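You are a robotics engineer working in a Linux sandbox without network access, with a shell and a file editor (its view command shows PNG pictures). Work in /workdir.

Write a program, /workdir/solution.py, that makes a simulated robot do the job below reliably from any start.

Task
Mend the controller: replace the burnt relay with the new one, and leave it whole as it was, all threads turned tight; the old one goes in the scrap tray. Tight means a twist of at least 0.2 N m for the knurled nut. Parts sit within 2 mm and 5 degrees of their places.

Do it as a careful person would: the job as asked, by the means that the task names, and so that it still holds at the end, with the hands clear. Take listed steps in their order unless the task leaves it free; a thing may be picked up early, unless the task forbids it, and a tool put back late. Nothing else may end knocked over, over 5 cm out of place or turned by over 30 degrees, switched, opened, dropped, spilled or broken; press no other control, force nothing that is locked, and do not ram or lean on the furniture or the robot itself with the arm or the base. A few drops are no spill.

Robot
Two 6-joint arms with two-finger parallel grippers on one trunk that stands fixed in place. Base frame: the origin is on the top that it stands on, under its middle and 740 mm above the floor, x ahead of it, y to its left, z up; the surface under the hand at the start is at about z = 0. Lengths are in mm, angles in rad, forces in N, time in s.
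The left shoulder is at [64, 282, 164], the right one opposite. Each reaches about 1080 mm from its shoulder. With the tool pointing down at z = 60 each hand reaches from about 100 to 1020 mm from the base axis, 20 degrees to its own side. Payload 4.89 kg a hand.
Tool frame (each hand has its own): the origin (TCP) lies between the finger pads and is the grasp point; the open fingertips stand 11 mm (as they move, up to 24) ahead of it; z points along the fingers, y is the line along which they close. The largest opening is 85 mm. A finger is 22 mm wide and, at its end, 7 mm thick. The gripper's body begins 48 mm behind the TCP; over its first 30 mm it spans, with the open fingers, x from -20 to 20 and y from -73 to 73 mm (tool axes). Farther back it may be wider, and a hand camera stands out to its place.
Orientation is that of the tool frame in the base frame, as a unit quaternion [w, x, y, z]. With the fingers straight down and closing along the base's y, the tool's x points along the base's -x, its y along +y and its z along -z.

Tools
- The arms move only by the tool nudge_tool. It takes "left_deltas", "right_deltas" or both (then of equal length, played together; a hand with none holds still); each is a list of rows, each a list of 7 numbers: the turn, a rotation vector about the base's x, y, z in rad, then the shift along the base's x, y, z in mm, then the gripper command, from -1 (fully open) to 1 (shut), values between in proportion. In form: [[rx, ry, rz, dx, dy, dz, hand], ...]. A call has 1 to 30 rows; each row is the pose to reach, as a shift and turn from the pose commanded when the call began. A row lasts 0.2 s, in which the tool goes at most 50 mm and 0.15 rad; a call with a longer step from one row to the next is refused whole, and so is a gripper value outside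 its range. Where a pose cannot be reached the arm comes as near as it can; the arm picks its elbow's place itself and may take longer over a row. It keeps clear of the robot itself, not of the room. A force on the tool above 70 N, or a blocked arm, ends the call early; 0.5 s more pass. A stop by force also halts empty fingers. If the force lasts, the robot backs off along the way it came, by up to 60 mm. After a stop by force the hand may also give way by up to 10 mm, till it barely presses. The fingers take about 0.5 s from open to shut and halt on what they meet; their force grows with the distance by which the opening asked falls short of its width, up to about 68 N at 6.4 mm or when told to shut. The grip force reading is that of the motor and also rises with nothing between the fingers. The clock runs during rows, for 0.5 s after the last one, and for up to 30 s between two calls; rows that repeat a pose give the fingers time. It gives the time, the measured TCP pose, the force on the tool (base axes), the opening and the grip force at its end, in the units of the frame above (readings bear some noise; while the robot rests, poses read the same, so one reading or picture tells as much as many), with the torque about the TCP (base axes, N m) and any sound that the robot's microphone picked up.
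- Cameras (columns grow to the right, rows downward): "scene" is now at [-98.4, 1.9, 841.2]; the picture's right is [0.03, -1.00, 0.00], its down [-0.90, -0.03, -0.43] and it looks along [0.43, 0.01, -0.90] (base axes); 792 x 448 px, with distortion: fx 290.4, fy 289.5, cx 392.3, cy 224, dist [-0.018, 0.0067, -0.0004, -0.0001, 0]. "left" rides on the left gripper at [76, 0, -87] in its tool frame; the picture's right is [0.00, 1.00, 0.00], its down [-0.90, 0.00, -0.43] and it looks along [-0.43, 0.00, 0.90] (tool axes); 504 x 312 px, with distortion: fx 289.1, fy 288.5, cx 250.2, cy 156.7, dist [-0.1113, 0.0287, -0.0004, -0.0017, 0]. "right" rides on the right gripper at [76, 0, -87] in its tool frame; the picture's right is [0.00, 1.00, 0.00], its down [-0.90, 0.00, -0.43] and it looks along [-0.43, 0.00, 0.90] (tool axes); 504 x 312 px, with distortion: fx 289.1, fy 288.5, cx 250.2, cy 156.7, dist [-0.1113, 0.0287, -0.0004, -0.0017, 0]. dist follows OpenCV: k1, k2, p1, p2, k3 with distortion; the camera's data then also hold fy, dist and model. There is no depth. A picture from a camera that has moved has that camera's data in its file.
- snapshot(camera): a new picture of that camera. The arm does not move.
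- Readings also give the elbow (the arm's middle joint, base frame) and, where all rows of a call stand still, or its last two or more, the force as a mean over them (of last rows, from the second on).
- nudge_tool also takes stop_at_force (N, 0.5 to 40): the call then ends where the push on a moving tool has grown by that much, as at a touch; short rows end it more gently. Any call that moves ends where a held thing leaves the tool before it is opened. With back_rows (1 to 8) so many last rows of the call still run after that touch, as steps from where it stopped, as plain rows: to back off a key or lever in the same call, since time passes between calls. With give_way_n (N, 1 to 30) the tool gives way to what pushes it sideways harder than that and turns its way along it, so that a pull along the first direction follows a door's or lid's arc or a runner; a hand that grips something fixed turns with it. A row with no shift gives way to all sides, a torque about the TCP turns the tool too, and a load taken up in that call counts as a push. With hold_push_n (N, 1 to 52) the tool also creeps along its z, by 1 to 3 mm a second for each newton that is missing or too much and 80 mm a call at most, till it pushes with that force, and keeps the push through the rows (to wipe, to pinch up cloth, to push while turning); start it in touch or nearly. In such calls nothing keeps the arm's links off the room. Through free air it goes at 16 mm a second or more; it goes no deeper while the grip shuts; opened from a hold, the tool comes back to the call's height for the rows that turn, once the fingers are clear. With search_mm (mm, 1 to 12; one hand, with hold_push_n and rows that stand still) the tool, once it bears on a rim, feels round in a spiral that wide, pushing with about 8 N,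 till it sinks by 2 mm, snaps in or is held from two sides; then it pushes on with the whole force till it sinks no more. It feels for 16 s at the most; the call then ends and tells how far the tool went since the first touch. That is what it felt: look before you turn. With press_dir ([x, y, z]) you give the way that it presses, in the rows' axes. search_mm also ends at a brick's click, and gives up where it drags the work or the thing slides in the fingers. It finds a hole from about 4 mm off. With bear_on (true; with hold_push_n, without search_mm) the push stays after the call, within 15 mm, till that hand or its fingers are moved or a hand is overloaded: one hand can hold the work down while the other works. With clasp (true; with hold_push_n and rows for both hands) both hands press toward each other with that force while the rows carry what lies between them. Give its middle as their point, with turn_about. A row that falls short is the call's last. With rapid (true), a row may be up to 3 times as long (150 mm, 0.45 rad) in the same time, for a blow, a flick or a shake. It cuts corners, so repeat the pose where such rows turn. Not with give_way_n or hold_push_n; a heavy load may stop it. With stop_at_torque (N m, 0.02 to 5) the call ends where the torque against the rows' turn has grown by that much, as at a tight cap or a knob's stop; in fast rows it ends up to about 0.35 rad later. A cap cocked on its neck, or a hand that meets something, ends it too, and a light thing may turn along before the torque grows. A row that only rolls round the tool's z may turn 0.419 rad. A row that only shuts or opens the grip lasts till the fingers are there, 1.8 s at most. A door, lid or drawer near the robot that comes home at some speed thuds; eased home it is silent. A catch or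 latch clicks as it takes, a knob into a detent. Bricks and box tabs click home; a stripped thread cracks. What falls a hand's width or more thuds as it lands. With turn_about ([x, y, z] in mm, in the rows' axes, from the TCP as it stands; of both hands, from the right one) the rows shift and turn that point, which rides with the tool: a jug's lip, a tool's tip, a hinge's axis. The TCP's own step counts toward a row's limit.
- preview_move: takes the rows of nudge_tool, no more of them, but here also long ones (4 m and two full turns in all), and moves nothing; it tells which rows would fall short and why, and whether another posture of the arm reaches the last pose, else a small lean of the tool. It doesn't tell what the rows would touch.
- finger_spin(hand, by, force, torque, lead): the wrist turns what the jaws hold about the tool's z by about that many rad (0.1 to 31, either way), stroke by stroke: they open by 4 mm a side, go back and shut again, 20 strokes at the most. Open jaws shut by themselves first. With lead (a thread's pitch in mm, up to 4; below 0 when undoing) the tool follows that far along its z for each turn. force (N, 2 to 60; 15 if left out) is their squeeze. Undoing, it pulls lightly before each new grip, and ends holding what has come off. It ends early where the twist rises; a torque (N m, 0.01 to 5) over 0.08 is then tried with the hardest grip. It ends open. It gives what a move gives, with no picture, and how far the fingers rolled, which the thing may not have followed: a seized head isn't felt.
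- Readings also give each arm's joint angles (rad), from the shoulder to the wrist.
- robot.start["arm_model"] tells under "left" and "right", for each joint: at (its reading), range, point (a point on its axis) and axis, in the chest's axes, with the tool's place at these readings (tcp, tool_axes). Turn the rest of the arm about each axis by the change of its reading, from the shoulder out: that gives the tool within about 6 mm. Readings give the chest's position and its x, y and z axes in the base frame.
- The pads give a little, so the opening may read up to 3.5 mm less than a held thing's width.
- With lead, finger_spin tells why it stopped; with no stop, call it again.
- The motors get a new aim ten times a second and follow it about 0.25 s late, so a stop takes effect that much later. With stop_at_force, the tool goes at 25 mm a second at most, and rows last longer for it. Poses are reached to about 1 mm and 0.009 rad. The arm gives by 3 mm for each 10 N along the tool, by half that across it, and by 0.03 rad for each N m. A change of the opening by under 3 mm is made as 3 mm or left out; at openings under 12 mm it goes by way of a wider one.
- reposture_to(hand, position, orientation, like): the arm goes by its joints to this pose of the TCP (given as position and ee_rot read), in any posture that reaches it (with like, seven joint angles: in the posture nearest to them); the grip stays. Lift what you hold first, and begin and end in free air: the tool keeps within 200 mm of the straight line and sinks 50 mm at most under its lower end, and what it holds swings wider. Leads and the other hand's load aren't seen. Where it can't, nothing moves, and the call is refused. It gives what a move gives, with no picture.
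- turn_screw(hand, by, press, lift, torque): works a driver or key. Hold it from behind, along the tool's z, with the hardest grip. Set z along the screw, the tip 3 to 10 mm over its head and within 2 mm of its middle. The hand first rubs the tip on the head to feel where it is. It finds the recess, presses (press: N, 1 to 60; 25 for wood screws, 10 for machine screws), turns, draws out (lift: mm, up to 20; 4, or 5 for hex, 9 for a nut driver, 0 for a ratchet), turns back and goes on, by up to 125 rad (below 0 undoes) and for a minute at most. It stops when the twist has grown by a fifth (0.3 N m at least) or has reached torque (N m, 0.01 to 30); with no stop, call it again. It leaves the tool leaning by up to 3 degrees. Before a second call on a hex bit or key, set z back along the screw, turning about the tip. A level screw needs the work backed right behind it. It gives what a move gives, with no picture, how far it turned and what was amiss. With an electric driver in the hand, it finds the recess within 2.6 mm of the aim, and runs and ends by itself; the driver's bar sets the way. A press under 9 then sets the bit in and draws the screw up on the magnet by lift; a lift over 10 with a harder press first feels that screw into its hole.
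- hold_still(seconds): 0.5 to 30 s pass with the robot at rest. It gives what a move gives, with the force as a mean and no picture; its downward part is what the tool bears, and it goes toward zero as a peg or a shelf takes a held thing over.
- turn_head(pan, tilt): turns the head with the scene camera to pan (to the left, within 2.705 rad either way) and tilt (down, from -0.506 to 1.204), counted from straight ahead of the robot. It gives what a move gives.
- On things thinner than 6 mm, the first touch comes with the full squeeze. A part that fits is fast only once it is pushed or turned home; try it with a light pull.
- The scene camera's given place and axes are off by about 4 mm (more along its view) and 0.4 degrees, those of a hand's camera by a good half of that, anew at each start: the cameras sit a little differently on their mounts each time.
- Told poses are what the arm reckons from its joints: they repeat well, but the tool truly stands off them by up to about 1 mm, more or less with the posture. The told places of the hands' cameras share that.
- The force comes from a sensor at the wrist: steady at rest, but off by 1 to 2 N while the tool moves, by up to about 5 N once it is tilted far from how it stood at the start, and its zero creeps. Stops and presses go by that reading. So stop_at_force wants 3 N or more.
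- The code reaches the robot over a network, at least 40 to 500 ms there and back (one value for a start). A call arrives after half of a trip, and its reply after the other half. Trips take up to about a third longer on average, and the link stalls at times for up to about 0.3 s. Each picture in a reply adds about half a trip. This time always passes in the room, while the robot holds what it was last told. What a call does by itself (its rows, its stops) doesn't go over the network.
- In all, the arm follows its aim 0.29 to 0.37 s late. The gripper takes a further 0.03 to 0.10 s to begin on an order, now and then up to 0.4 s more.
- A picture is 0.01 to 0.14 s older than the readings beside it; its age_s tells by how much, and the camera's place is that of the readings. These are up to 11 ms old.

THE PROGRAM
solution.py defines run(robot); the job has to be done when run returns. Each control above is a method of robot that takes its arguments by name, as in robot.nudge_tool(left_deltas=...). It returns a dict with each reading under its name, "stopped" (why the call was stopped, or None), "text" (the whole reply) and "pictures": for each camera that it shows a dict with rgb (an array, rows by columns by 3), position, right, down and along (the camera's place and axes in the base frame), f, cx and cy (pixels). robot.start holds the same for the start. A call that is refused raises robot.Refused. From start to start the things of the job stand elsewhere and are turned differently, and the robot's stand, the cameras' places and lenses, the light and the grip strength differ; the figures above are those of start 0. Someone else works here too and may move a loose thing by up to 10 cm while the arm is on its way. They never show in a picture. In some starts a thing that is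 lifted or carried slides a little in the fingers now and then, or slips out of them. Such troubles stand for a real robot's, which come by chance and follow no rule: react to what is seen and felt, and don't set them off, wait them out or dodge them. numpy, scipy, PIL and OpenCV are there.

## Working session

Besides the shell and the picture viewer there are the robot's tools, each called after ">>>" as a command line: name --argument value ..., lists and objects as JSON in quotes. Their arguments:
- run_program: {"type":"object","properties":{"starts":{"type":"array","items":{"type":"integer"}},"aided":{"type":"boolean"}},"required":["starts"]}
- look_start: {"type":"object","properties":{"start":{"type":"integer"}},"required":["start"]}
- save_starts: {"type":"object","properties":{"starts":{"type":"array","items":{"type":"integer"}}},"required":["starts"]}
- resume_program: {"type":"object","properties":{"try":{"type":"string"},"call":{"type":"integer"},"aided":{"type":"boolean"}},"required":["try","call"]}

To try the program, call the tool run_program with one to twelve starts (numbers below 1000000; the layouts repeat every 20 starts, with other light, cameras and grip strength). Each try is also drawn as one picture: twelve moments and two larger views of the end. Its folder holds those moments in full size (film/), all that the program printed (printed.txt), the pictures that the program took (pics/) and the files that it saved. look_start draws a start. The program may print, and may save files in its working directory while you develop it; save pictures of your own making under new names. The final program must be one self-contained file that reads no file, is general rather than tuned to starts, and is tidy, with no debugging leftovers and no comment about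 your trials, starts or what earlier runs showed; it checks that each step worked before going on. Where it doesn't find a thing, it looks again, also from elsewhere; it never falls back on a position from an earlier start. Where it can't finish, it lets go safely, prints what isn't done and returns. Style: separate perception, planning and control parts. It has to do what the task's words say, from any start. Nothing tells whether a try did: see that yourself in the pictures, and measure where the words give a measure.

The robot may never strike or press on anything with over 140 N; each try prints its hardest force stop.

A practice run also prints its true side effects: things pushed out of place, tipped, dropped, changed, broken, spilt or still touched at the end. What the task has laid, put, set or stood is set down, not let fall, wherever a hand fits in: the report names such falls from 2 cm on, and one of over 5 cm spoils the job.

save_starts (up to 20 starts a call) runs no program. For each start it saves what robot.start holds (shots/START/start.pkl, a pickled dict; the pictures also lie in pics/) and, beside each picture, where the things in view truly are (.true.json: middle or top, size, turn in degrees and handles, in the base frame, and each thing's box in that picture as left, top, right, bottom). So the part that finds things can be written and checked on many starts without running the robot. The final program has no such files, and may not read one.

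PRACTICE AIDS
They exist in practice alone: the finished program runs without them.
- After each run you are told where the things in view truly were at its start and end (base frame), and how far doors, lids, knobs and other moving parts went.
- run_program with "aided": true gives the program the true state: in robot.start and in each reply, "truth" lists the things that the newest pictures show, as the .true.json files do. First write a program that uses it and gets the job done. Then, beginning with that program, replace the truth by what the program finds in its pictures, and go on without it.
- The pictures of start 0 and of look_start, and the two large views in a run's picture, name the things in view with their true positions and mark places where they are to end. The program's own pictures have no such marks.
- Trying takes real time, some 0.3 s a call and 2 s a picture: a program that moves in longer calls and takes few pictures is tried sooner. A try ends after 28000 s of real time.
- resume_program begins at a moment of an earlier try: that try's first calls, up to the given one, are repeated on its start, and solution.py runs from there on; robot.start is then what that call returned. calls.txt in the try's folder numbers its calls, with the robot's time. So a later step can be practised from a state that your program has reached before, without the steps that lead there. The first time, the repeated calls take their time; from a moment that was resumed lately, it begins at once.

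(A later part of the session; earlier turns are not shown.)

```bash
        self.busy = {self.left, self.right}         # hands that are not at rest beside the work

    # ---- moving and looking

    def rest(self, hand):
        if hand in self.busy:
            foot = hand.arm.foot
            self.travel(hand, shift(foot[0] + 370, foot[1] + 100 * np.sign(foot[1]), 350) @ DOWN, alone=False)
            self.busy.discard(hand)

    def make_room_for(self, hand):
        self.rest(self.right if hand is self.left else self.left)

    def travel(self, hand, goal, opening=None, alone=True):
        if alone:
            self.make_room_for(hand)
        if opening is not None:
            hand.asked_opening = opening
        self.busy.add(hand)
        width = max(hand.opening, hand.asked_opening)
        hand.go(*self.bench.route(hand.arm, hand.aim, goal, width, hand.load, hand.load_pose), speed=220, rest=1)

    def look(self, hand):
        view = hand.look()
        self.bench.carve(view)
        return view

    def overview(self):
        self.rest(self.right)
        self.rest(self.left)
        view = View(self.link.picture("scene"))
        self.bench.carve(view)
        return view

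    def choose(self, hand, options, part=None, opening=44):
        """Of tool poses with costs, the best that the hand can take up without hitting anything."""
        heights = self.bench.heights(part)
        rated = []
        for cost, tool in options:
            if hand.arm.suits(tool):
                intrusion = self.bench.intrusion(heights, hand.arm.bulk(tool, opening), 2)
                if intrusion < 12:
                    roll = hand.arm.roll(tool)
                    rated.append((cost + 30 * intrusion + 15 * abs(roll - hand.arm.roll(hand.aim))
                                  + 60 * (abs(roll) > 2.6), tool))
        if rated:
            self.make_room_for(hand)
        return next((tool for tool in cheapest_first(rated)[:12] if self.can_reach(hand, tool)), None)

    @staticmethod
    def can_reach(hand, tool):
        high = max(hand.aim[2, 3], tool[2, 3] + 60)
        way = [shift(z=high - pose[2, 3]) @ kept_off_the_robot(hand.arm, pose)
               for pose in hand.arm.between(hand.aim, tool, 120, 1.0)]
        return hand.reaches([*way, tool @ shift(z=-HOVER), tool])

    def look_over(self, place):
        for hand in (self.left, self.right):
            tool = None if hand.load else self.choose(hand, lookouts(place), opening=85)
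            if tool is not None:
                self.travel(hand, tool, 85)
                return self.look(hand)
        return None

    # ---- finding

    def spot(self, view, part, near, radius):
        """Look for a loose part in one view; True if its pose is now known."""
        twins = [other.pose for other in self.bench.parts
                 if other is not part and other.size == part.size and other.pose is not None]

        def possible(pose):
            return self.bench.open_at(pose) and all(gap(pose, twin)[0] > 20 for twin in twins)

        pose = find(view, part, near, radius, possible=possible if part.width else lambda pose: True)
        if pose is not None:
            part.pose, part.fallen = pose, False
            self.bench.explain(pose, part.box(), 14)
        return pose is not None

    def search(self, part):
        """Look around the last known place, then from the head, then all over the bench."""
        near = place_of(self.bench.controller if part.pose is None else part.pose)

        def places():
            if part.pose is not None:
                yield near
            yield from hints(self.overview(), part, near, 450)
            for radius, count in ((120, 6), (270, 12)):
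                yield from near + circle(radius, count=count)

        visited, leads, plan = [], [], places()
        while (place := leads.pop(0) if leads else next(plan, None)) is not None and len(visited) < 40:
            if any(length(place[:2] - other[:2]) < 35 for other in visited):
                continue
            visited.append(place)
            view = self.look_over(place)
            if view is not None:
                if self.spot(view, part, place, 170):
                    return
                leads += [lead for lead in hints(view, part, place, 220) if self.bench.open_at(shift(*lead))][:1]
        raise Lost(f"the {part.name} cannot be found")

    # ---- taking and setting down

    def holder_of(self, part):
        return next((hand for hand in self.link.hands if hand.load is part), None)

    def plan_grasp(self, part, grasps, hands):
        for hand in hands:
            tool = self.choose(hand, grasps(part), part, part.width + SPARE_OPENING)
            if tool is not None:
                return hand, tool
        return None, None

    def pick(self, part, grasps, hands):
        """Take a loose part after a fresh look at it. Gives the hand, or None if no grasp fits."""
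        for _ in range(6):
            hand, tool = self.plan_grasp(part, grasps, hands)
            if hand is None:
                return None
            self.travel(hand, tool @ shift(z=-HOVER), part.width + SPARE_OPENING)
            if not self.spot(self.look(hand), part, place_of(part.pose), 130):
                self.search(part)
                continue
            _, tool = self.plan_grasp(part, grasps, [hand])
            if tool is not None:
                distance, angle = gap(tool @ shift(z=-HOVER), hand.aim)
                if distance < 20 and angle < 20 * DEG:
                    hand.settle(tool @ shift(z=-22), speed=150)
                    if hand.move(tool, speed=25, stop_at_force=6):
                        raise Trouble(f"the fingers met something on the way to the {part.name}")
                    self.close_on(hand, part)
                    self.lift(hand, 12)
                    return hand
        raise Trouble(f"the {part.name} does not stay where it was seen")

    def close_on(self, hand, part):
        hand.set_opening(0)
        if abs(hand.opening - part.width) > 3:
            raise Trouble(f"the fingers did not get the {part.name}")
        self.note_load(hand, part)

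    @staticmethod
    def note_load(hand, part):
        """The closing fingers centre the part and square it up."""
        held = inv(hand.pose) @ part.pose
        axes = carried(moved_to(held, np.zeros(3)), np.r_[part.grip_axes, np.negative(part.grip_axes)])
        handle = carried(held, (0, 0, part.handle))
        held = shift(y=-handle[1]) @ about(handle, turn(*swing(axes[axes[:, 1].argmax()], np.eye(3)[1]))) @ held
        hand.load, hand.load_pose, hand.load_width = part, held, hand.opening

    def lift(self, hand, height):
        if hand.move(shift(z=height) @ hand.aim, speed=25, stop_at_force=9):
            raise Trouble(f"the {hand.load.name} does not come free")
        hand.load.fitted = False

    def check_grip(self, hand):
        """See how the part sits in the fingers now. Gives the view."""
        view = hand.look()
        pose = find_in_hand(view, hand.load, hand.load_pose)
        if pose is not None:
            hand.load_pose = pose
        return view

    def release(self, hand, back=HOVER):
        part, hand.load = hand.load, None
        part.pose = hand.pose @ hand.load_pose
        hand.set_opening(hand.load_width + 12)
        hand.go(hand.aim @ shift(z=-back), speed=150, rest=1)

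    def set_down(self, hand, pose):
        """Lower the held part from above its place till it rests there, and let go."""
        tool = pose @ inv(hand.load_pose)
        hand.go(shift(z=min(22, hand.aim[2, 3] - tool[2, 3])) @ tool, speed=150)
        hand.move(shift(z=5) @ tool, speed=25, stop_at_force=4) or hand.move(shift(z=-5) @ tool, speed=8,
                                                                             stop_at_force=4)
        if hand.pose[2, 3] - tool[2, 3] > 9:
            raise Trouble(f"the {hand.load.name} met something above its place")
        self.release(hand)

    def set_aside(self, hand, attitude=None, next_grasps=grasps_from_above):
        """Set the held part on a free spot of the mat, where the left hand can take it as wanted."""
        part = hand.load
        now = hand.pose @ hand.load_pose
        heights = self.bench.heights(part)

        def free(arm, tool):
            return arm.suits(tool) and not any(
                self.bench.intrusion(heights, arm.bulk(tool @ shift(z=-back), part.width + SPARE_OPENING), 8)
                for back in (0, HOVER))

        def handy(pose):
            return (free(hand.arm, pose @ inv(hand.load_pose))
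                    and 310 < length(pose[:2, 3] - self.left.arm.foot) < 720 and length(pose[:2, 3]) > 200
                    and length(pose[:2, 3] - self.right.arm.foot) > 310
                    and any(free(self.left.arm, tool) for _, tool in next_grasps(replace(part, pose=pose))))

        attitudes = yawed(levelled(now) if attitude is None else attitude)
        places = itertools.islice(filter(handy, self.bench.free_places(part, attitudes, place_of(now))), 40)
        pose = next((pose for pose in places if self.can_reach(hand, pose @ inv(hand.load_pose))), None)
        if pose is None:
            raise Trouble(f"there is no room to set the {part.name} down")
        self.travel(hand, shift(z=22) @ pose @ inv(hand.load_pose))
        self.check_grip(hand)
        self.set_down(hand, pose)

    def fetch(self, part, grasps=grasps_from_above):
        """Get a loose part into the left hand, moving it to a handier spot first if need be."""
        for _ in range(4):
            if self.left.load is part or not self.right.load and self.pick(part, grasps, [self.left]):
                return
            hand = self.holder_of(part) or self.pick(part, any_grasps, self.link.hands)
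            if hand is None:
                break
            self.set_aside(hand, next_grasps=grasps)
        raise Trouble(f"no hand can get at the {part.name}")

    def back_off(self):
        """After a step that went wrong: free the empty fingers and rise clear of the work."""
        for hand in self.link.hands:
            if hand in self.busy:
                hand.go(hand.pose, speed=40)
                if hand.load and hand.load.fitted:
                    hand.load = None
                if not hand.load and hand.asked_opening < hand.opening - 1:
                    hand.set_opening(min(hand.opening + 12, 85))
                if hand.aim[2, 3] < 130:
                    hand.move(shift(z=45) @ hand.aim, speed=25, stop_at_force=15)


HOVER = 60.0            # from where a part is looked at before it is taken
SPARE_OPENING = 15.0


# ======================================================================================
# The job
# ======================================================================================

TIGHTENING_TORQUE = 0.35


class Repair(Worker):

    def __init__(self, robot):
        self.nuts = [make_nut(), make_nut()]
        self.lid, self.bar, self.tray = make_lid(), make_bar(), make_tray()
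        self.burnt, self.new = make_relay("burnt relay"), make_relay("new relay")
        self.new.fitted = False
        self.socket = None      # the relay's seat in the controller's frame
        super().__init__(robot, [*self.nuts, self.lid, self.bar, self.tray, self.burnt, self.new])
        self.bench.carve(View(robot.start["pictures"]["scene"]))

    def steps(self):
        studs = list(zip(self.nuts, (STUD_Y, -STUD_Y)))
        return [("survey the controller", self.survey),
                ("find the new relay", partial(self.search, self.new)),
                *[("take off a nut", partial(self.take_off_nut, nut, y)) for nut, y in studs],
                ("take off the lid", partial(self.take_off, self.lid, 60)),
                ("take off the bar", partial(self.take_off, self.bar, 24)),
                ("put the burnt relay in the tray", self.scrap_burnt_relay),
                ("plug in the new relay", self.plug_in_new_relay),
                ("put the bar back", partial(self.put_back, self.bar, BAR_SEAT, 20)),
                ("put the lid back", partial(self.put_back, self.lid, LID_SEAT, 56)),
                *[("screw a nut tight", partial(self.screw_on, nut, y)) for nut, y in studs],
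                ("check the work", self.inspect)]

    @property
    def controller(self):
        return self.bench.controller

    def survey(self):
        """Find the controller and the tray, and learn from the lid how the left camera sits."""
        view = self.overview()
        rough = find_controller(view)
        for place in corners((300, 450), (0, 200, -200), [0]):
            if rough is None and (view := self.look_over(place)):
                rough = find_controller(view)
        if rough is None:
            raise Lost("the controller cannot be found")
        self.place_controller(rough)
        self.spot(view, self.tray, place_of(rough), 450)

        views = []
        self.travel(self.left, rough @ shift(z=220) @ DOWN, 44)
        for yaw, height, back in ((-150, 190, -25), (-90, 200, 25), (0, 150, -25), (90, 150, 15), (90, 220, 10)):
            tool = rough @ shift(z=height) @ turn(z=yaw * DEG) @ DOWN @ shift(x=back)
            if self.left.arm.suits(tool):
                self.left.go(tool, rest=2)
                views.append(self.left.look())
        error, pose, share = fit_camera_mount(views, CLOSED, rough)
        if share < 0.8:
            raise Trouble("the controller does not look as expected")
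        self.left.mount_error = error
        self.place_controller(pose)
        for view in views:
            self.bench.carve(view)
        if self.tray.pose is None:
            self.search(self.tray)

    def place_controller(self, pose):
        self.bench.controller = pose
        self.bench.explain(pose, OPEN_CONTROLLER[0], 14)
        self.lid.pose, self.bar.pose = pose @ shift(z=LID_SEAT), pose @ shift(z=BAR_SEAT)
        for nut, y in zip(self.nuts, (STUD_Y, -STUD_Y)):
            nut.pose = pose @ shift(0, y, NUT_SEAT)

    def measure_base(self):
        """The open base has some play in its nest: see where it stands now. Gives the view."""
        hand = self.left
        self.travel(hand, self.nearest(self.controller @ shift(z=135) @ turn(z=yaw) @ ACROSS @ shift(x=-12)
                                       for yaw in (0, np.pi)), 85)
        view = self.look(hand)
        pose, share = fit([view], BOARD, self.controller, LEVEL, reaches=(6, 3, 1.5))
        if share < 0.55:
            raise Trouble("the controller's board is not where it should be")
        self.bench.controller = pose
        return view

    def nearest(self, tools):
        """Of these poses, the one that the left wrist has to turn least for."""
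        arm = self.left.arm
        return min(tools, key=lambda tool: abs(arm.roll(tool) - arm.roll(self.left.aim)) + 9 * (not arm.suits(tool)))

    def refine(self, view, part, pose):
        pose, share = fit([view], part.outlines, pose, LEVEL, reaches=(4, 3, 2, 1.5))
        if share < 0.55:
            raise Trouble(f"the {part.name} is not where it should be")
        part.pose = pose

    # ---- the nuts

    def over_nut(self, place, end):
        """The tool on a nut at that place, with the wrist wound up to one end (1 or -1) of its turn."""
        arm, nut = self.left.arm, self.nuts[0]
        tool = shift(*place) @ shift(z=fingertip(nut.width) - nut.bite) @ DOWN
        return tool @ turn(z=arm.roll(tool) - end * arm.roll_limit)

    def wind_to(self, end):
        """The turn that takes the left wrist to one end (1 or -1)."""
        return end * self.left.arm.roll_limit - self.left.arm.roll(self.left.aim)

    def reach_for_nut(self, nut, end):
        hand = self.left
        self.travel(hand, shift(z=45) @ self.over_nut(place_of(nut.pose), end), nut.width + 11)
        self.refine(self.look(hand), nut, nut.pose)
        tool = self.over_nut(place_of(nut.pose), end)
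        hand.settle(shift(z=16) @ tool, speed=150)
        if hand.move(tool, speed=25, stop_at_force=6):
            raise Trouble("the fingers met something beside the nut")
        hand.settle(tool)

    def take_off_nut(self, nut, y):
        if nut.fitted:
            self.unscrew(nut)
        else:
            self.fetch(nut)
        self.set_aside(self.left)

    def unscrew(self, nut):
        """Turn stroke by stroke, with a light tug after each, till the nut comes off in the hand."""
        hand = self.left
        self.reach_for_nut(nut, -1)
        for _ in range(12):
            slack = hand.force[2]
            hand.set_opening(nut.width - 8)
            if abs(hand.opening - nut.width) > 3:
                raise Trouble("the fingers did not get the nut")
            angle = self.wind_to(1)
            rise = min(THREAD_PITCH * angle / (2 * np.pi), STUD_TOP + 7 - nut.pose[2, 3])
            nut.pose = shift(z=rise) @ nut.pose
            hand.roll(angle, rise, then=(2, 2, 2))
            if hand.force[2] > slack - 2.5:
                nut.pose = shift(z=2) @ nut.pose
                self.note_load(hand, nut)
                hand.move(shift(z=4) @ hand.aim, speed=20, rest=2)
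                if hand.force[2] > slack - 2.5:
                    nut.fitted = False
                    return
                hand.load, nut.pose = None, shift(z=-2) @ nut.pose
                hand.move(shift(z=-4) @ hand.aim, speed=20)
            hand.move(shift(z=-2) @ hand.aim)
            hand.set_opening(nut.width + 11)
            hand.roll(self.wind_to(-1), then=(0, 0))
        raise Trouble("the nut does not come off")

    def screw_on(self, nut, y):
        hand = self.left
        if nut.fitted:
            self.reach_for_nut(nut, 1)
        else:
            self.start_nut(nut, y)
        for _ in range(9):
            hand.set_opening(nut.width + 11)
            hand.roll(self.wind_to(1))
            hand.set_opening(nut.width - 3.5)
            angle = self.wind_to(-1)
            sink = min(-THREAD_PITCH * angle / (2 * np.pi), nut.pose[2, 3] - NUT_SEAT)
            nut.pose = shift(z=-sink) @ nut.pose
            if hand.roll(angle, -sink, stop_at_torque=0.15) and nut.pose[2, 3] < NUT_SEAT + 2:
                break
        hand.set_opening(nut.width + 11)
        hand.roll(-hand.arm.roll(hand.aim))
        stopped = self.link.call("finger_spin", hand=hand.side, by=12, force=25, torque=TIGHTENING_TORQUE,
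                                 lead=THREAD_PITCH)
        hand.go(shift(z=45) @ hand.aim, speed=150, rest=1)
        if "torque asked" not in str(stopped):
            raise Trouble("the nut did not come tight")
        seat = self.controller @ shift(0, y, NUT_SEAT)
        self.refine(self.look(hand), nut, seat)
        if gap(nut.pose, seat)[0] > 2:
            raise Trouble("the nut is not down on the lid")

    def start_nut(self, nut, y):
        """Set the nut on its stud and give it a first turn; a tug tells whether it has caught."""
        hand = self.left
        if not self.holder_of(nut):
            self.travel(hand, self.nearest(self.controller @ shift(0, y, 128) @ attitude @ shift(x=-55)
                                           for _, attitude in yawed(DOWN)), 60)
            self.look(hand)
        self.fetch(nut)
        perch = self.controller @ shift(0, y, STUD_TOP + 7)
        self.travel(hand, shift(z=14) @ self.over_nut(place_of(perch), 1))
        for offset in np.r_[np.zeros((1, 3)), circle(1.2, count=4)]:
            self.check_grip(hand)
            target = moved_to(levelled(self.over_nut(place_of(perch), 1) @ hand.load_pose), place_of(perch) + offset)
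            tool = target @ inv(hand.load_pose)
            if gap(tool, self.over_nut(place_of(target), 1))[0] > 2.5 or tool[2, 2] > -np.cos(3 * DEG):
                self.set_aside(hand)
                raise Trouble("the nut has slid in the fingers")
            hand.settle(shift(z=3) @ tool)
            slack = hand.force[2]
            hand.move(shift(z=-4) @ tool, speed=5, stop_at_force=4)
            hand.go(shift(z=-1.5) @ hand.aim)
            angle = self.wind_to(-1)
            hand.roll(angle, THREAD_PITCH * angle / (2 * np.pi), then=(3.5, 3.5, 3.5), axis=place_of(target))
            if hand.force[2] < slack - 2.5:
                hand.go(shift(z=-2) @ hand.aim)
                nut.fitted, nut.pose, hand.load = True, shift(z=-1.5) @ target, None
                hand.set_opening(nut.width + 11)
                hand.settle(self.over_nut(place_of(nut.pose), -1))
                return
            hand.go(shift(z=10) @ hand.aim)
            hand.roll(self.wind_to(1))
        self.set_aside(hand)
        raise Trouble("the nut does not catch its thread")

    # ---- the lid and the bar

    def take_off(self, part, rise):
        hand = self.left
        if part.fitted:
            tool = self.nearest(tool for _, tool in grasps_from_above(part))
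            self.travel(hand, tool @ shift(z=-HOVER), part.width + SPARE_OPENING)
            self.refine(self.look(hand), part, part.pose)
            tool = self.nearest(tool for _, tool in grasps_from_above(part))
            hand.settle(tool @ shift(z=-20), speed=150)
            if hand.move(tool, speed=25, stop_at_force=6) and gap(hand.pose, tool)[0] > 2:
                raise Trouble(f"the fingers met something beside the {part.name}")
            self.close_on(hand, part)
            self.lift(hand, rise)
        else:
            self.fetch(part)
        self.set_aside(hand)

    def put_back(self, part, height, rise):
        """Lower the part over the studs; `rise` over its seat it just clears their tips."""
        hand = self.left
        seat = self.controller @ shift(z=height)
        self.fetch(part)
        self.travel(hand, shift(z=rise + 14) @ seat @ inv(hand.load_pose))
        self.check_grip(hand)
        hand.settle(shift(z=rise + 3) @ seat @ inv(hand.load_pose))
        for nudge in NUDGES:
            tool = seat @ nudge @ inv(hand.load_pose)
            hand.settle(shift(z=hand.aim[2, 3] - tool[2, 3]) @ tool)
            hand.move(shift(z=-3) @ tool, speed=12, stop_at_force=5)
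            if hand.pose[2, 3] - tool[2, 3] < 2:
                break
            hand.go(shift(z=3) @ hand.aim)
        else:
            hand.go(shift(z=rise + 14) @ tool, speed=40)
            self.set_aside(hand)
            raise Trouble(f"the {part.name} does not go over the studs")
        self.release(hand)
        self.refine(self.look(hand), part, seat)
        if gap(part.pose, seat)[0] > 2:
            raise Trouble(f"the {part.name} does not sit right")
        part.fitted = True

    # ---- the relays

    def scrap_burnt_relay(self):
        relay = self.burnt
        if relay.fitted:
            self.pull_burnt_relay()
        hand = self.holder_of(relay) or self.pick(relay, any_grasps, self.link.hands)
        if hand is None:
            raise Trouble("no hand can get at the burnt relay")
        for _ in range(4):
            last_seen = self.tray.pose
            tools = [(cost, relay.resting(attitude, *last_seen[:2, 3], TRAY_FLOOR) @ inv(hand.load_pose))
                     for cost, attitude in yawed(levelled(hand.pose @ hand.load_pose))]
            tool = self.choose(hand, tools, self.tray)
            if tool is None:
                break
            place = tool @ hand.load_pose
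            self.travel(hand, shift(z=45) @ tool)
            if not self.spot(self.check_grip(hand), self.tray, place_of(last_seen), 130):
                break
            if gap(self.tray.pose, last_seen)[0] < 18:
                self.set_down(hand, shift(*(self.tray.pose - last_seen)[:2, 3]) @ place)
                return
        self.set_aside(hand)
        self.search(self.tray)
        raise Trouble("the tray was not where it had been")

    def pull_burnt_relay(self):
        """Pull with the left hand while the right one, astride the relays, holds the base down."""
        left, right, relay = self.left, self.right, self.burnt
        scorch, warmth = relay_tops(self.measure_base(), self.controller)
        label_turn = np.pi if SOCKET_YS[warmth.argmin()] < 0 else 0.0
        self.socket = shift(0, SOCKET_YS[scorch.argmax()], RELAY_SEAT) @ turn(z=label_turn)
        relay.pose = self.controller @ self.socket
        here = self.controller @ shift(y=self.socket[1, 3])
        pull = here @ shift(z=47) @ turn(x=-20 * DEG) @ turn(z=np.pi) @ ACROSS @ shift(z=-17)
        hold = here @ shift(0, -4.5, BOARD_Z) @ turn(x=40 * DEG) @ ACROSS @ shift(-11, 0, -fingertip(62))
        aside = here @ shift(0, 70, 90) @ inv(here) @ pull
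        above = here @ shift(0, -30, 90) @ inv(here) @ hold

        self.travel(left, aside, relay.width + 10)
        self.travel(right, above, 62, alone=False)
        right.settle(shift(z=25) @ hold, speed=120)
        slack = right.force[2]
        right.move(shift(z=5) @ hold, speed=25, stop_at_force=5) or right.move(shift(z=-6) @ hold, speed=8,
                                                                               stop_at_force=5)
        if abs(right.pose[2, 3] - hold[2, 3]) > 5:
            raise Trouble("the right hand does not find the base")
        for _ in range(4):
            missing = 34 - (right.force[2] - slack)
            if missing > 3:
                right.go(shift(z=-missing / 3.5) @ right.aim, speed=12, rest=2)

        left.go(pull @ shift(z=-70))
        left.settle(pull @ shift(z=-25), speed=150)
        if left.move(pull, speed=25, stop_at_force=6):
            raise Trouble("the fingers met something beside the burnt relay")
        slack = left.force[2]
        self.close_on(left, relay)
        while left.pose[2, 3] < pull[2, 3] + 9 or slack - left.force[2] > 4:
            if slack - left.force[2] > 58:
                raise Trouble("the burnt relay does not come out")
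            left.go(shift(z=3) @ left.aim, speed=8, rest=2)
        relay.fitted = False
        right.move(shift(z=3) @ hold, speed=25)
        left.go(shift(z=35) @ pull, speed=80)
        left.go(here @ shift(0, 30, 62) @ inv(here) @ pull, speed=80)
        right.go(shift(z=25) @ hold, here @ shift(0, -50, 75) @ inv(here) @ hold,
                 here @ shift(0, -130, 120) @ inv(here) @ hold, speed=150)

    def stand_up(self, relay):
        """Tip the relay over, a quarter turn at a time, till it stands on its pins."""
        def wanted(part):
            return tipping_grasps(part) if part.pose[2, 2] < 0.7 else []

        for _ in range(6):
            hand = self.holder_of(relay)
            if hand is None:
                if relay.pose[2, 2] > 0.7:
                    return
                if self.pick(relay, wanted, [self.left]):
                    tool = self.left.pose
                    self.set_aside(self.left, levelled(turn(*-tool[:3, 1] * np.pi / 2) @ tool @ self.left.load_pose))
                    continue
                hand = self.pick(relay, any_grasps, self.link.hands)
            if hand is None:
                break
            self.set_aside(hand, next_grasps=lambda part: wanted(part) or grasps_from_above(part))
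        raise Trouble(f"the {relay.name} cannot be stood up")

    def plug_in_new_relay(self):
        hand, relay = self.left, self.new
        self.stand_up(relay)
        self.measure_base()
        self.fetch(relay, lambda part: plugging_grasps(part) if part.pose[2, 2] > 0.7 else [])
        seat = self.controller @ self.socket
        self.travel(hand, shift(z=48) @ seat @ inv(hand.load_pose))
        self.check_grip(hand)
        hand.settle(shift(z=38) @ seat @ inv(hand.load_pose))
        if hand.move(shift(z=14) @ seat @ inv(hand.load_pose), speed=25, stop_at_force=5):
            raise Trouble("the new relay met something above its socket")
        for nudge in NUDGES:
            tool = seat @ nudge @ inv(hand.load_pose)
            hand.settle(shift(z=14) @ tool)
            if self.press_home(tool):
                break
        else:
            raise Trouble("the new relay does not go into its socket")
        relay.fitted = True
        self.release(hand)
        self.measure_base()

    def press_home(self, tool):
        """Push the held relay down to its seat; True if it then stands a light pull."""
        hand = self.left
        slack = hand.force[2]
        hand.move(tool, speed=6, stop_at_force=6)
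        if hand.pose[2, 3] - tool[2, 3] > 10:
            return False
        snapped = self.link.heard("snap")
        for _ in range(14):
            push = hand.force[2] - slack
            if push > 54 or (snapped and push > 20):
                break
            hand.go(shift(z=-2.5) @ hand.aim, speed=8, rest=2)
            snapped = snapped or self.link.heard("snap")
        home = hand.pose
        hand.go(shift(z=2) @ home, speed=25, rest=2)
        fast = hand.force[2] < slack - 2.5 and (snapped or home[2, 3] - tool[2, 3] < 1.2)
        hand.go(shift(z=0.3) @ home, speed=25)
        return fast

    def inspect(self):
        self.overview()


def attempt(repair, step):
    """Do a step, starting it afresh from how things then lie when something goes wrong."""
    for tries_left in reversed(range(8)):
        try:
            for part in repair.bench.parts:
                if part.fallen:
                    repair.search(part)
            return step()
        except Trouble as trouble:
            if isinstance(trouble, Lost) or not tries_left:
                raise
            print(f"Trying again: {trouble}.")
            with contextlib.suppress(Trouble):
                repair.back_off()


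def run(robot):
    repair = Repair(robot)
    steps = repair.steps()
    try:
        while steps:
            attempt(repair, steps[0][1])
            steps.pop(0)
    except Trouble as trouble:
        print(f"Giving up: {trouble}. Not done: {'; '.join(name for name, _ in steps)}.")
    else:
        print("The relay is replaced and the controller is closed and tight.")
EOF
python3 - <<'EOF'
p='a_head.py'; s=open(p).read()
s=s.replace("import itertools\nfrom dataclasses import dataclass, field\n","import contextlib\nimport itertools\nfrom dataclasses import dataclass, replace\nfrom functools import partial\n").replace("from scipy.optimize import least_squares\n","")
s=s.replace('''class Dropped(Trouble):
    """The held part has left the fingers."""''','''class Lost(Trouble):
    """Something was looked for everywhere and not found."""''')
open(p,'w').write(s)
p='f_control.py'; s=open(p).read()
s=s.replace("            part.lose(self.pose @ self.load_pose)\n            raise Dropped(","            part.pose, part.fitted, part.fallen = self.pose @ self.load_pose, False, True\n            raise Trouble(")
s=s.replace("""            poses += self.arm.between(poses[-1], target, speed * ROW_TIME, 0.14)
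""","""            if target is targets[-1] or not np.allclose(target, poses[-1]):
                poses += self.arm.between(poses[-1], target, speed * ROW_TIME, 0.145)
""")
open(p,'w').write(s)
EOF
cat > ../hook.py <<'EOF'


# ---------------- dev hook ----------------
import pickle as _pk, sys as _sys, traceback as _tb, time as _time
np.set_printoptions(precision=1,suppress=True,linewidth=250)
_S=dict(n=0,f=None,truth=None,k=0,job=None)
def _log(*a): print(*a,file=_S['f'],flush=True)
def _who():
    f=_sys._getframe(2); o=[]
    while f:
        if f.f_code.co_name not in('call','play','move','go','<genexpr>','<lambda>','attempt','run','_call','_pic','w') and f.f_globals is globals(): o.append(f.f_code.co_name)
        f=f.f_back
    return '<'.join(o[:3])
def _P(T): return 'None' if T is None else '%s r%s'%(place_of(T),turn_of(T)/DEG)
_call0=Link.call
def _call(self,name,**a):
    try: return _call0(self,name,**a)
    finally:
        r=self.reply; h=self.hands[0 if 'left_deltas' in a or a.get('hand')=='left' else 1]
        ex=[l for l in r['text'].split('\n') if not l.startswith(('time','left_','right_','chest','head pan')) and 'joints allow' not in l]
        _log('C %.1f'%r['time'],_who(),h.side[0],place_of(h.pose),'e',place_of(h.pose)-place_of(h.aim),'F',h.force,'w',h.opening,' | '.join(ex)[:130])
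Link.call=_call
_pic0=Link.picture
def _pic(self,camera):
    r=self.robot.snapshot(camera=camera); _S['k']+=1; _S['truth']=r.get('truth')
    h=self.hands[0 if camera!='right' else 1]; pic=r['pictures'][camera]
    _pk.dump(dict(pic={**pic,'rgb':None},png=cv2.imencode('.png',np.asarray(pic['rgb']))[1],tool=None if camera=='scene' else h.pose,opening=h.opening,err=None if camera=='scene' else h.mount_error,truth=r.get('truth'),who=_who(),load=h.load and h.load.name,load_pose=h.load_pose,controller=_S['job'].bench.controller,parts=[(p.name,p.pose,p.fitted,p.fallen) for p in _S['job'].bench.parts]),open('v%03d.pkl'%_S['k'],'wb'))
    _log('P v%03d'%_S['k'],camera,_who())
    tr=[t for t in r.get('truth') or [] if t['name'] not in('capacitor','heat sink','parts bin','leaflet','tray')]
    for t in tr:
        s=' '.join(str(v) for k,v in t.items() if k not in('size','box','boxes'))
        if s not in _S.setdefault('seen',set()): _S['seen'].add(s); _log('   T',s)
    return pic
Link.picture=_pic
def _wrap(name,fmt):
    f=globals()[name]
    def w(*a,**k):
        r=f(*a,**k); s=fmt(a,r)
        if s: _log('  ',name,s)
        return r
    globals()[name]=w
_wrap('find',lambda a,r:a[1].name+' '+_P(r))
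_wrap('find_in_hand',lambda a,r:a[1].name+' was '+_P(DOWN@a[2])+' now '+_P(None if r is None else DOWN@r))
_wrap('fit',lambda a,r:(_sys._getframe(2).f_code.co_name not in('find_relay','find_level','find_fallen','<listcomp>','<genexpr>')) and '%s %s %.2f'%(_sys._getframe(2).f_code.co_name,_P(r[0]),r[1]))
_wrap('fit_camera_mount',lambda a,r:'%s %s %.2f'%(_P(r[0]),_P(r[1]),r[2]))
_wrap('relay_tops',lambda a,r:str(r))
_att0=attempt
def attempt(job,step):
    _S['job']=job; _log('STEP',getattr(step,'func',step).__name__,job.link.reply['time'],'cpu %.0f'%_time.process_time()); return _att0(job,step)
_T0=Trouble.__init__
def _ti(self,*a): _log('TROUBLE',*a); _T0(self,*a)
Trouble.__init__=_ti
_run0=run
def run(robot):
    _S['f']=open('log.txt','w'); _run0(robot)
    _pk.dump(_S['job'].bench.unknown,open('map.pkl','wb'))
EOF
cd /workdir; cat > dev/build.sh <<'EOF'
cd /workdir; cat dev/src/*.py > dev/core.py; if [ "$1" = final ]; then cp dev/core.py solution.py; else cat dev/core.py dev/hook.py $1 > solution.py; fi; python3 -c "import solution"; wc -l dev/core.py
EOF
bash dev/build.sh; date
```

```text
1548 dev/core.py
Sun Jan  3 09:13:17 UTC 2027Traceback (most recent call last):
  File "<string>", line 1, in <module>
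    import solution
  File "/workdir/solution.py", line 889, in <module>
    class Worker:
    ...<234 lines>...
                        hand.move(shift(z=45) @ hand.aim, speed=25, stop_at_force=15)
  File "/workdir/solution.py", line 1061, in Worker
    def release(self, hand, back=HOVER):
                                 ^^^^^
NameError: name 'HOVER' is not defined
```

>>> run_program --starts '[0,1,2,3]' --aided true

```text
start 0: the program crashed; ended at 0 s after 0 calls; force stops 0; side effects: none; picture: runs/019_start0/film.png
truly, at the start (base frame, mm): finned lid middle [270.0, 60.0, 56.0], turned -90.0 degrees; new relay middle [154.0, 68.0, 14.0], turned -125.0 degrees; knurled nut middle [270.0, 132.0, 78.0], turned -90.0 degrees; knurled nut middle [270.0, -12.0, 78.0], turned -90.0 degrees; scrap tray top [254.0, -179.0, 4.0], turned -62.0 degrees; parts bin middle [590.0, -305.0, 35.0], turned -91.0 degrees; heat sink middle [560.0, -306.0, 14.0], turned -91.0 degrees; heat sink middle [619.0, -305.0, 14.0], turned -92.0 degrees; leaflet middle [525.0, 173.0, 133.0], turned -89.0 degrees; capacitor middle [545.0, -428.0, 23.0], turned -88.0 degrees; capacitor middle [588.0, -428.0, 23.0], turned -87.0 degrees; parts bin middle [590.0, -450.0, 35.0], turned -88.0 degrees; capacitor middle [547.0, -474.0, 23.0], turned -90.0 degrees; scrap tray middle [254.0, -179.0, 11.0], turned -62.0 degrees; capacitor middle [590.0, -473.0, 23.0], turned -88.0 degrees; controller base middle [270.0, 60.0, 44.0], turned -90.0 degrees
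truly, at the end (base frame, mm): finned lid middle [270.0, 60.0, 56.0], turned -90.0 degrees; new relay middle [154.0, 68.0, 14.0], turned -125.0 degrees; knurled nut middle [270.0, 132.0, 78.0], turned -90.0 degrees; knurled nut middle [270.0, -12.0, 78.0], turned -90.0 degrees; scrap tray top [254.0, -179.0, 4.0], turned -62.0 degrees; parts bin middle [590.0, -305.0, 35.0], turned -91.0 degrees; heat sink middle [560.0, -306.0, 14.0], turned -91.0 degrees; heat sink middle [619.0, -305.0, 14.0], turned -92.0 degrees; leaflet middle [525.0, 173.0, 133.0], turned -89.0 degrees; capacitor middle [545.0, -428.0, 23.0], turned -88.0 degrees; capacitor middle [588.0, -428.0, 23.0], turned -87.0 degrees; parts bin middle [590.0, -450.0, 35.0], turned -88.0 degrees; capacitor middle [547.0, -474.0, 23.0], turned -90.0 degrees; scrap tray middle [254.0, -179.0, 11.0], turned -62.0 degrees; capacitor middle [590.0, -473.0, 23.0], turned -88.0 degrees; controller base middle [270.0, 60.0, 44.0], turned -90.0 degrees
Traceback (most recent call last):
  File "solution.py", line 889, in <module>
    class Worker:
  File "solution.py", line 1061, in Worker
    def release(self, hand, back=HOVER):
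                                 ^^^^^
NameError: name 'HOVER' is not defined

start 1: the program crashed; ended at 0 s after 0 calls; force stops 0; side effects: none; picture: runs/019_start1/film.png
truly, at the start (base frame, mm): finned lid middle [270.0, 60.0, 56.0], turned -90.0 degrees; new relay middle [393.0, -4.0, 14.0], turned 10.0 degrees; knurled nut middle [270.0, 132.0, 78.0], turned -90.0 degrees; knurled nut middle [270.0, -12.0, 78.0], turned -90.0 degrees; scrap tray top [298.0, -183.0, 4.0], turned -66.0 degrees; leaflet middle [547.0, 73.0, 133.0], turned -88.0 degrees; heat sink middle [560.0, -306.0, 14.0], turned -91.0 degrees; parts bin middle [590.0, -305.0, 35.0], turned -91.0 degrees; heat sink middle [619.0, -305.0, 14.0], turned -92.0 degrees; capacitor middle [545.0, -428.0, 23.0], turned -88.0 degrees; capacitor middle [588.0, -429.0, 23.0], turned -87.0 degrees; scrap tray middle [298.0, -183.0, 11.0], turned -66.0 degrees; parts bin middle [590.0, -450.0, 35.0], turned -88.0 degrees; capacitor middle [547.0, -474.0, 23.0], turned -90.0 degrees; capacitor middle [590.0, -474.0, 23.0], turned -88.0 degrees; controller base middle [270.0, 60.0, 44.0], turned -90.0 degrees
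truly, at the end (base frame, mm): finned lid middle [270.0, 60.0, 56.0], turned -90.0 degrees; new relay middle [393.0, -4.0, 14.0], turned 10.0 degrees; knurled nut middle [270.0, 132.0, 78.0], turned -90.0 degrees; knurled nut middle [270.0, -12.0, 78.0], turned -90.0 degrees; scrap tray top [298.0, -183.0, 4.0], turned -66.0 degrees; leaflet middle [547.0, 73.0, 133.0], turned -88.0 degrees; heat sink middle [560.0, -306.0, 14.0], turned -91.0 degrees; parts bin middle [590.0, -305.0, 35.0], turned -91.0 degrees; heat sink middle [619.0, -305.0, 14.0], turned -92.0 degrees; capacitor middle [545.0, -428.0, 23.0], turned -88.0 degrees; capacitor middle [588.0, -429.0, 23.0], turned -87.0 degrees; scrap tray middle [298.0, -183.0, 11.0], turned -66.0 degrees; parts bin middle [590.0, -450.0, 35.0], turned -88.0 degrees; capacitor middle [547.0, -474.0, 23.0], turned -90.0 degrees; capacitor middle [590.0, -474.0, 23.0], turned -88.0 degrees; controller base middle [270.0, 60.0, 44.0], turned -90.0 degrees
Traceback (most recent call last):
  File "solution.py", line 889, in <module>
    class Worker:
  File "solution.py", line 1061, in Worker
    def release(self, hand, back=HOVER):
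                                 ^^^^^
NameError: name 'HOVER' is not defined

start 2: the program crashed; ended at 0 s after 0 calls; force stops 0; side effects: none; picture: runs/019_start2/film.png
truly, at the start (base frame, mm): finned lid middle [320.0, 60.0, 56.0], turned -90.0 degrees; new relay middle [226.0, 230.0, 14.0], turned -178.0 degrees; knurled nut middle [320.0, 132.0, 78.0], turned -90.0 degrees; knurled nut middle [320.0, -12.0, 78.0], turned -90.0 degrees; scrap tray top [438.0, 114.0, 4.0], turned 98.0 degrees; leaflet middle [616.0, 19.0, 133.0], turned -92.0 degrees; parts bin middle [640.0, -305.0, 35.0], turned -91.0 degrees; heat sink middle [610.0, -306.0, 14.0], turned -91.0 degrees; heat sink middle [669.0, -305.0, 14.0], turned -92.0 degrees; capacitor middle [595.0, -428.0, 23.0], turned -88.0 degrees; capacitor middle [638.0, -429.0, 23.0], turned -87.0 degrees; parts bin middle [640.0, -450.0, 35.0], turned -88.0 degrees; capacitor middle [597.0, -474.0, 23.0], turned -90.0 degrees; capacitor middle [640.0, -474.0, 23.0], turned -88.0 degrees; scrap tray middle [438.0, 114.0, 11.0], turned 98.0 degrees
truly, at the end (base frame, mm): finned lid middle [320.0, 60.0, 56.0], turned -90.0 degrees; new relay middle [226.0, 230.0, 14.0], turned -178.0 degrees; knurled nut middle [320.0, 132.0, 78.0], turned -90.0 degrees; knurled nut middle [320.0, -12.0, 78.0], turned -90.0 degrees; scrap tray top [438.0, 114.0, 4.0], turned 98.0 degrees; leaflet middle [616.0, 19.0, 133.0], turned -92.0 degrees; parts bin middle [640.0, -305.0, 35.0], turned -91.0 degrees; heat sink middle [610.0, -306.0, 14.0], turned -91.0 degrees; heat sink middle [669.0, -305.0, 14.0], turned -92.0 degrees; capacitor middle [595.0, -428.0, 23.0], turned -88.0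 degrees; capacitor middle [638.0, -429.0, 23.0], turned -87.0 degrees; parts bin middle [640.0, -450.0, 35.0], turned -88.0 degrees; capacitor middle [597.0, -474.0, 23.0], turned -90.0 degrees; capacitor middle [640.0, -474.0, 23.0], turned -88.0 degrees; scrap tray middle [438.0, 114.0, 11.0], turned 98.0 degrees
Traceback (most recent call last):
  File "solution.py", line 889, in <module>
    class Worker:
  File "solution.py", line 1061, in Worker
    def release(self, hand, back=HOVER):
                                 ^^^^^
NameError: name 'HOVER' is not defined

start 3: the program crashed; ended at 0 s after 0 calls; force stops 0; side effects: none; picture: runs/019_start3/film.png
truly, at the start (base frame, mm): finned lid middle [320.0, 110.0, 56.0], turned -90.0 degrees; new relay middle [428.0, 80.0, 14.0], turned -179.0 degrees; knurled nut middle [320.0, 182.0, 78.0], turned -90.0 degrees; knurled nut middle [320.0, 38.0, 78.0], turned -90.0 degrees; scrap tray top [392.0, -162.0, 4.0], turned -115.0 degrees; leaflet middle [596.0, 182.0, 133.0], turned -85.0 degrees; heat sink middle [610.0, -256.0, 14.0], turned -91.0 degrees; parts bin middle [640.0, -255.0, 35.0], turned -91.0 degrees; heat sink middle [669.0, -255.0, 14.0], turned -92.0 degrees; scrap tray middle [392.0, -162.0, 11.0], turned -115.0 degrees; capacitor middle [595.0, -378.0, 23.0], turned -88.0 degrees; capacitor middle [638.0, -378.0, 23.0], turned -87.0 degrees; parts bin middle [640.0, -400.0, 35.0], turned -88.0 degrees; capacitor middle [597.0, -424.0, 23.0], turned -90.0 degrees; capacitor middle [640.0, -423.0, 23.0], turned -88.0 degrees
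truly, at the end (base frame, mm): finned lid middle [320.0, 110.0, 56.0], turned -90.0 degrees; new relay middle [428.0, 80.0, 14.0], turned -179.0 degrees; knurled nut middle [320.0, 182.0, 78.0], turned -90.0 degrees; knurled nut middle [320.0, 38.0, 78.0], turned -90.0 degrees; scrap tray top [392.0, -162.0, 4.0], turned -115.0 degrees; leaflet middle [596.0, 182.0, 133.0], turned -85.0 degrees; heat sink middle [610.0, -256.0, 14.0], turned -91.0 degrees; parts bin middle [640.0, -255.0, 35.0], turned -91.0 degrees; heat sink middle [669.0, -255.0, 14.0], turned -92.0 degrees; scrap tray middle [392.0, -162.0, 11.0], turned -115.0 degrees; capacitor middle [595.0, -378.0, 23.0], turned -88.0 degrees; capacitor middle [638.0, -378.0, 23.0], turned -87.0 degrees; parts bin middle [640.0, -400.0, 35.0], turned -88.0 degrees; capacitor middle [597.0, -424.0, 23.0], turned -90.0 degrees; capacitor middle [640.0, -423.0, 23.0], turned -88.0 degrees
Traceback (most recent call last):
  File "solution.py", line 889, in <module>
    class Worker:
  File "solution.py", line 1061, in Worker
    def release(self, hand, back=HOVER):
                                 ^^^^^
NameError: name 'HOVER' is not defined
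```

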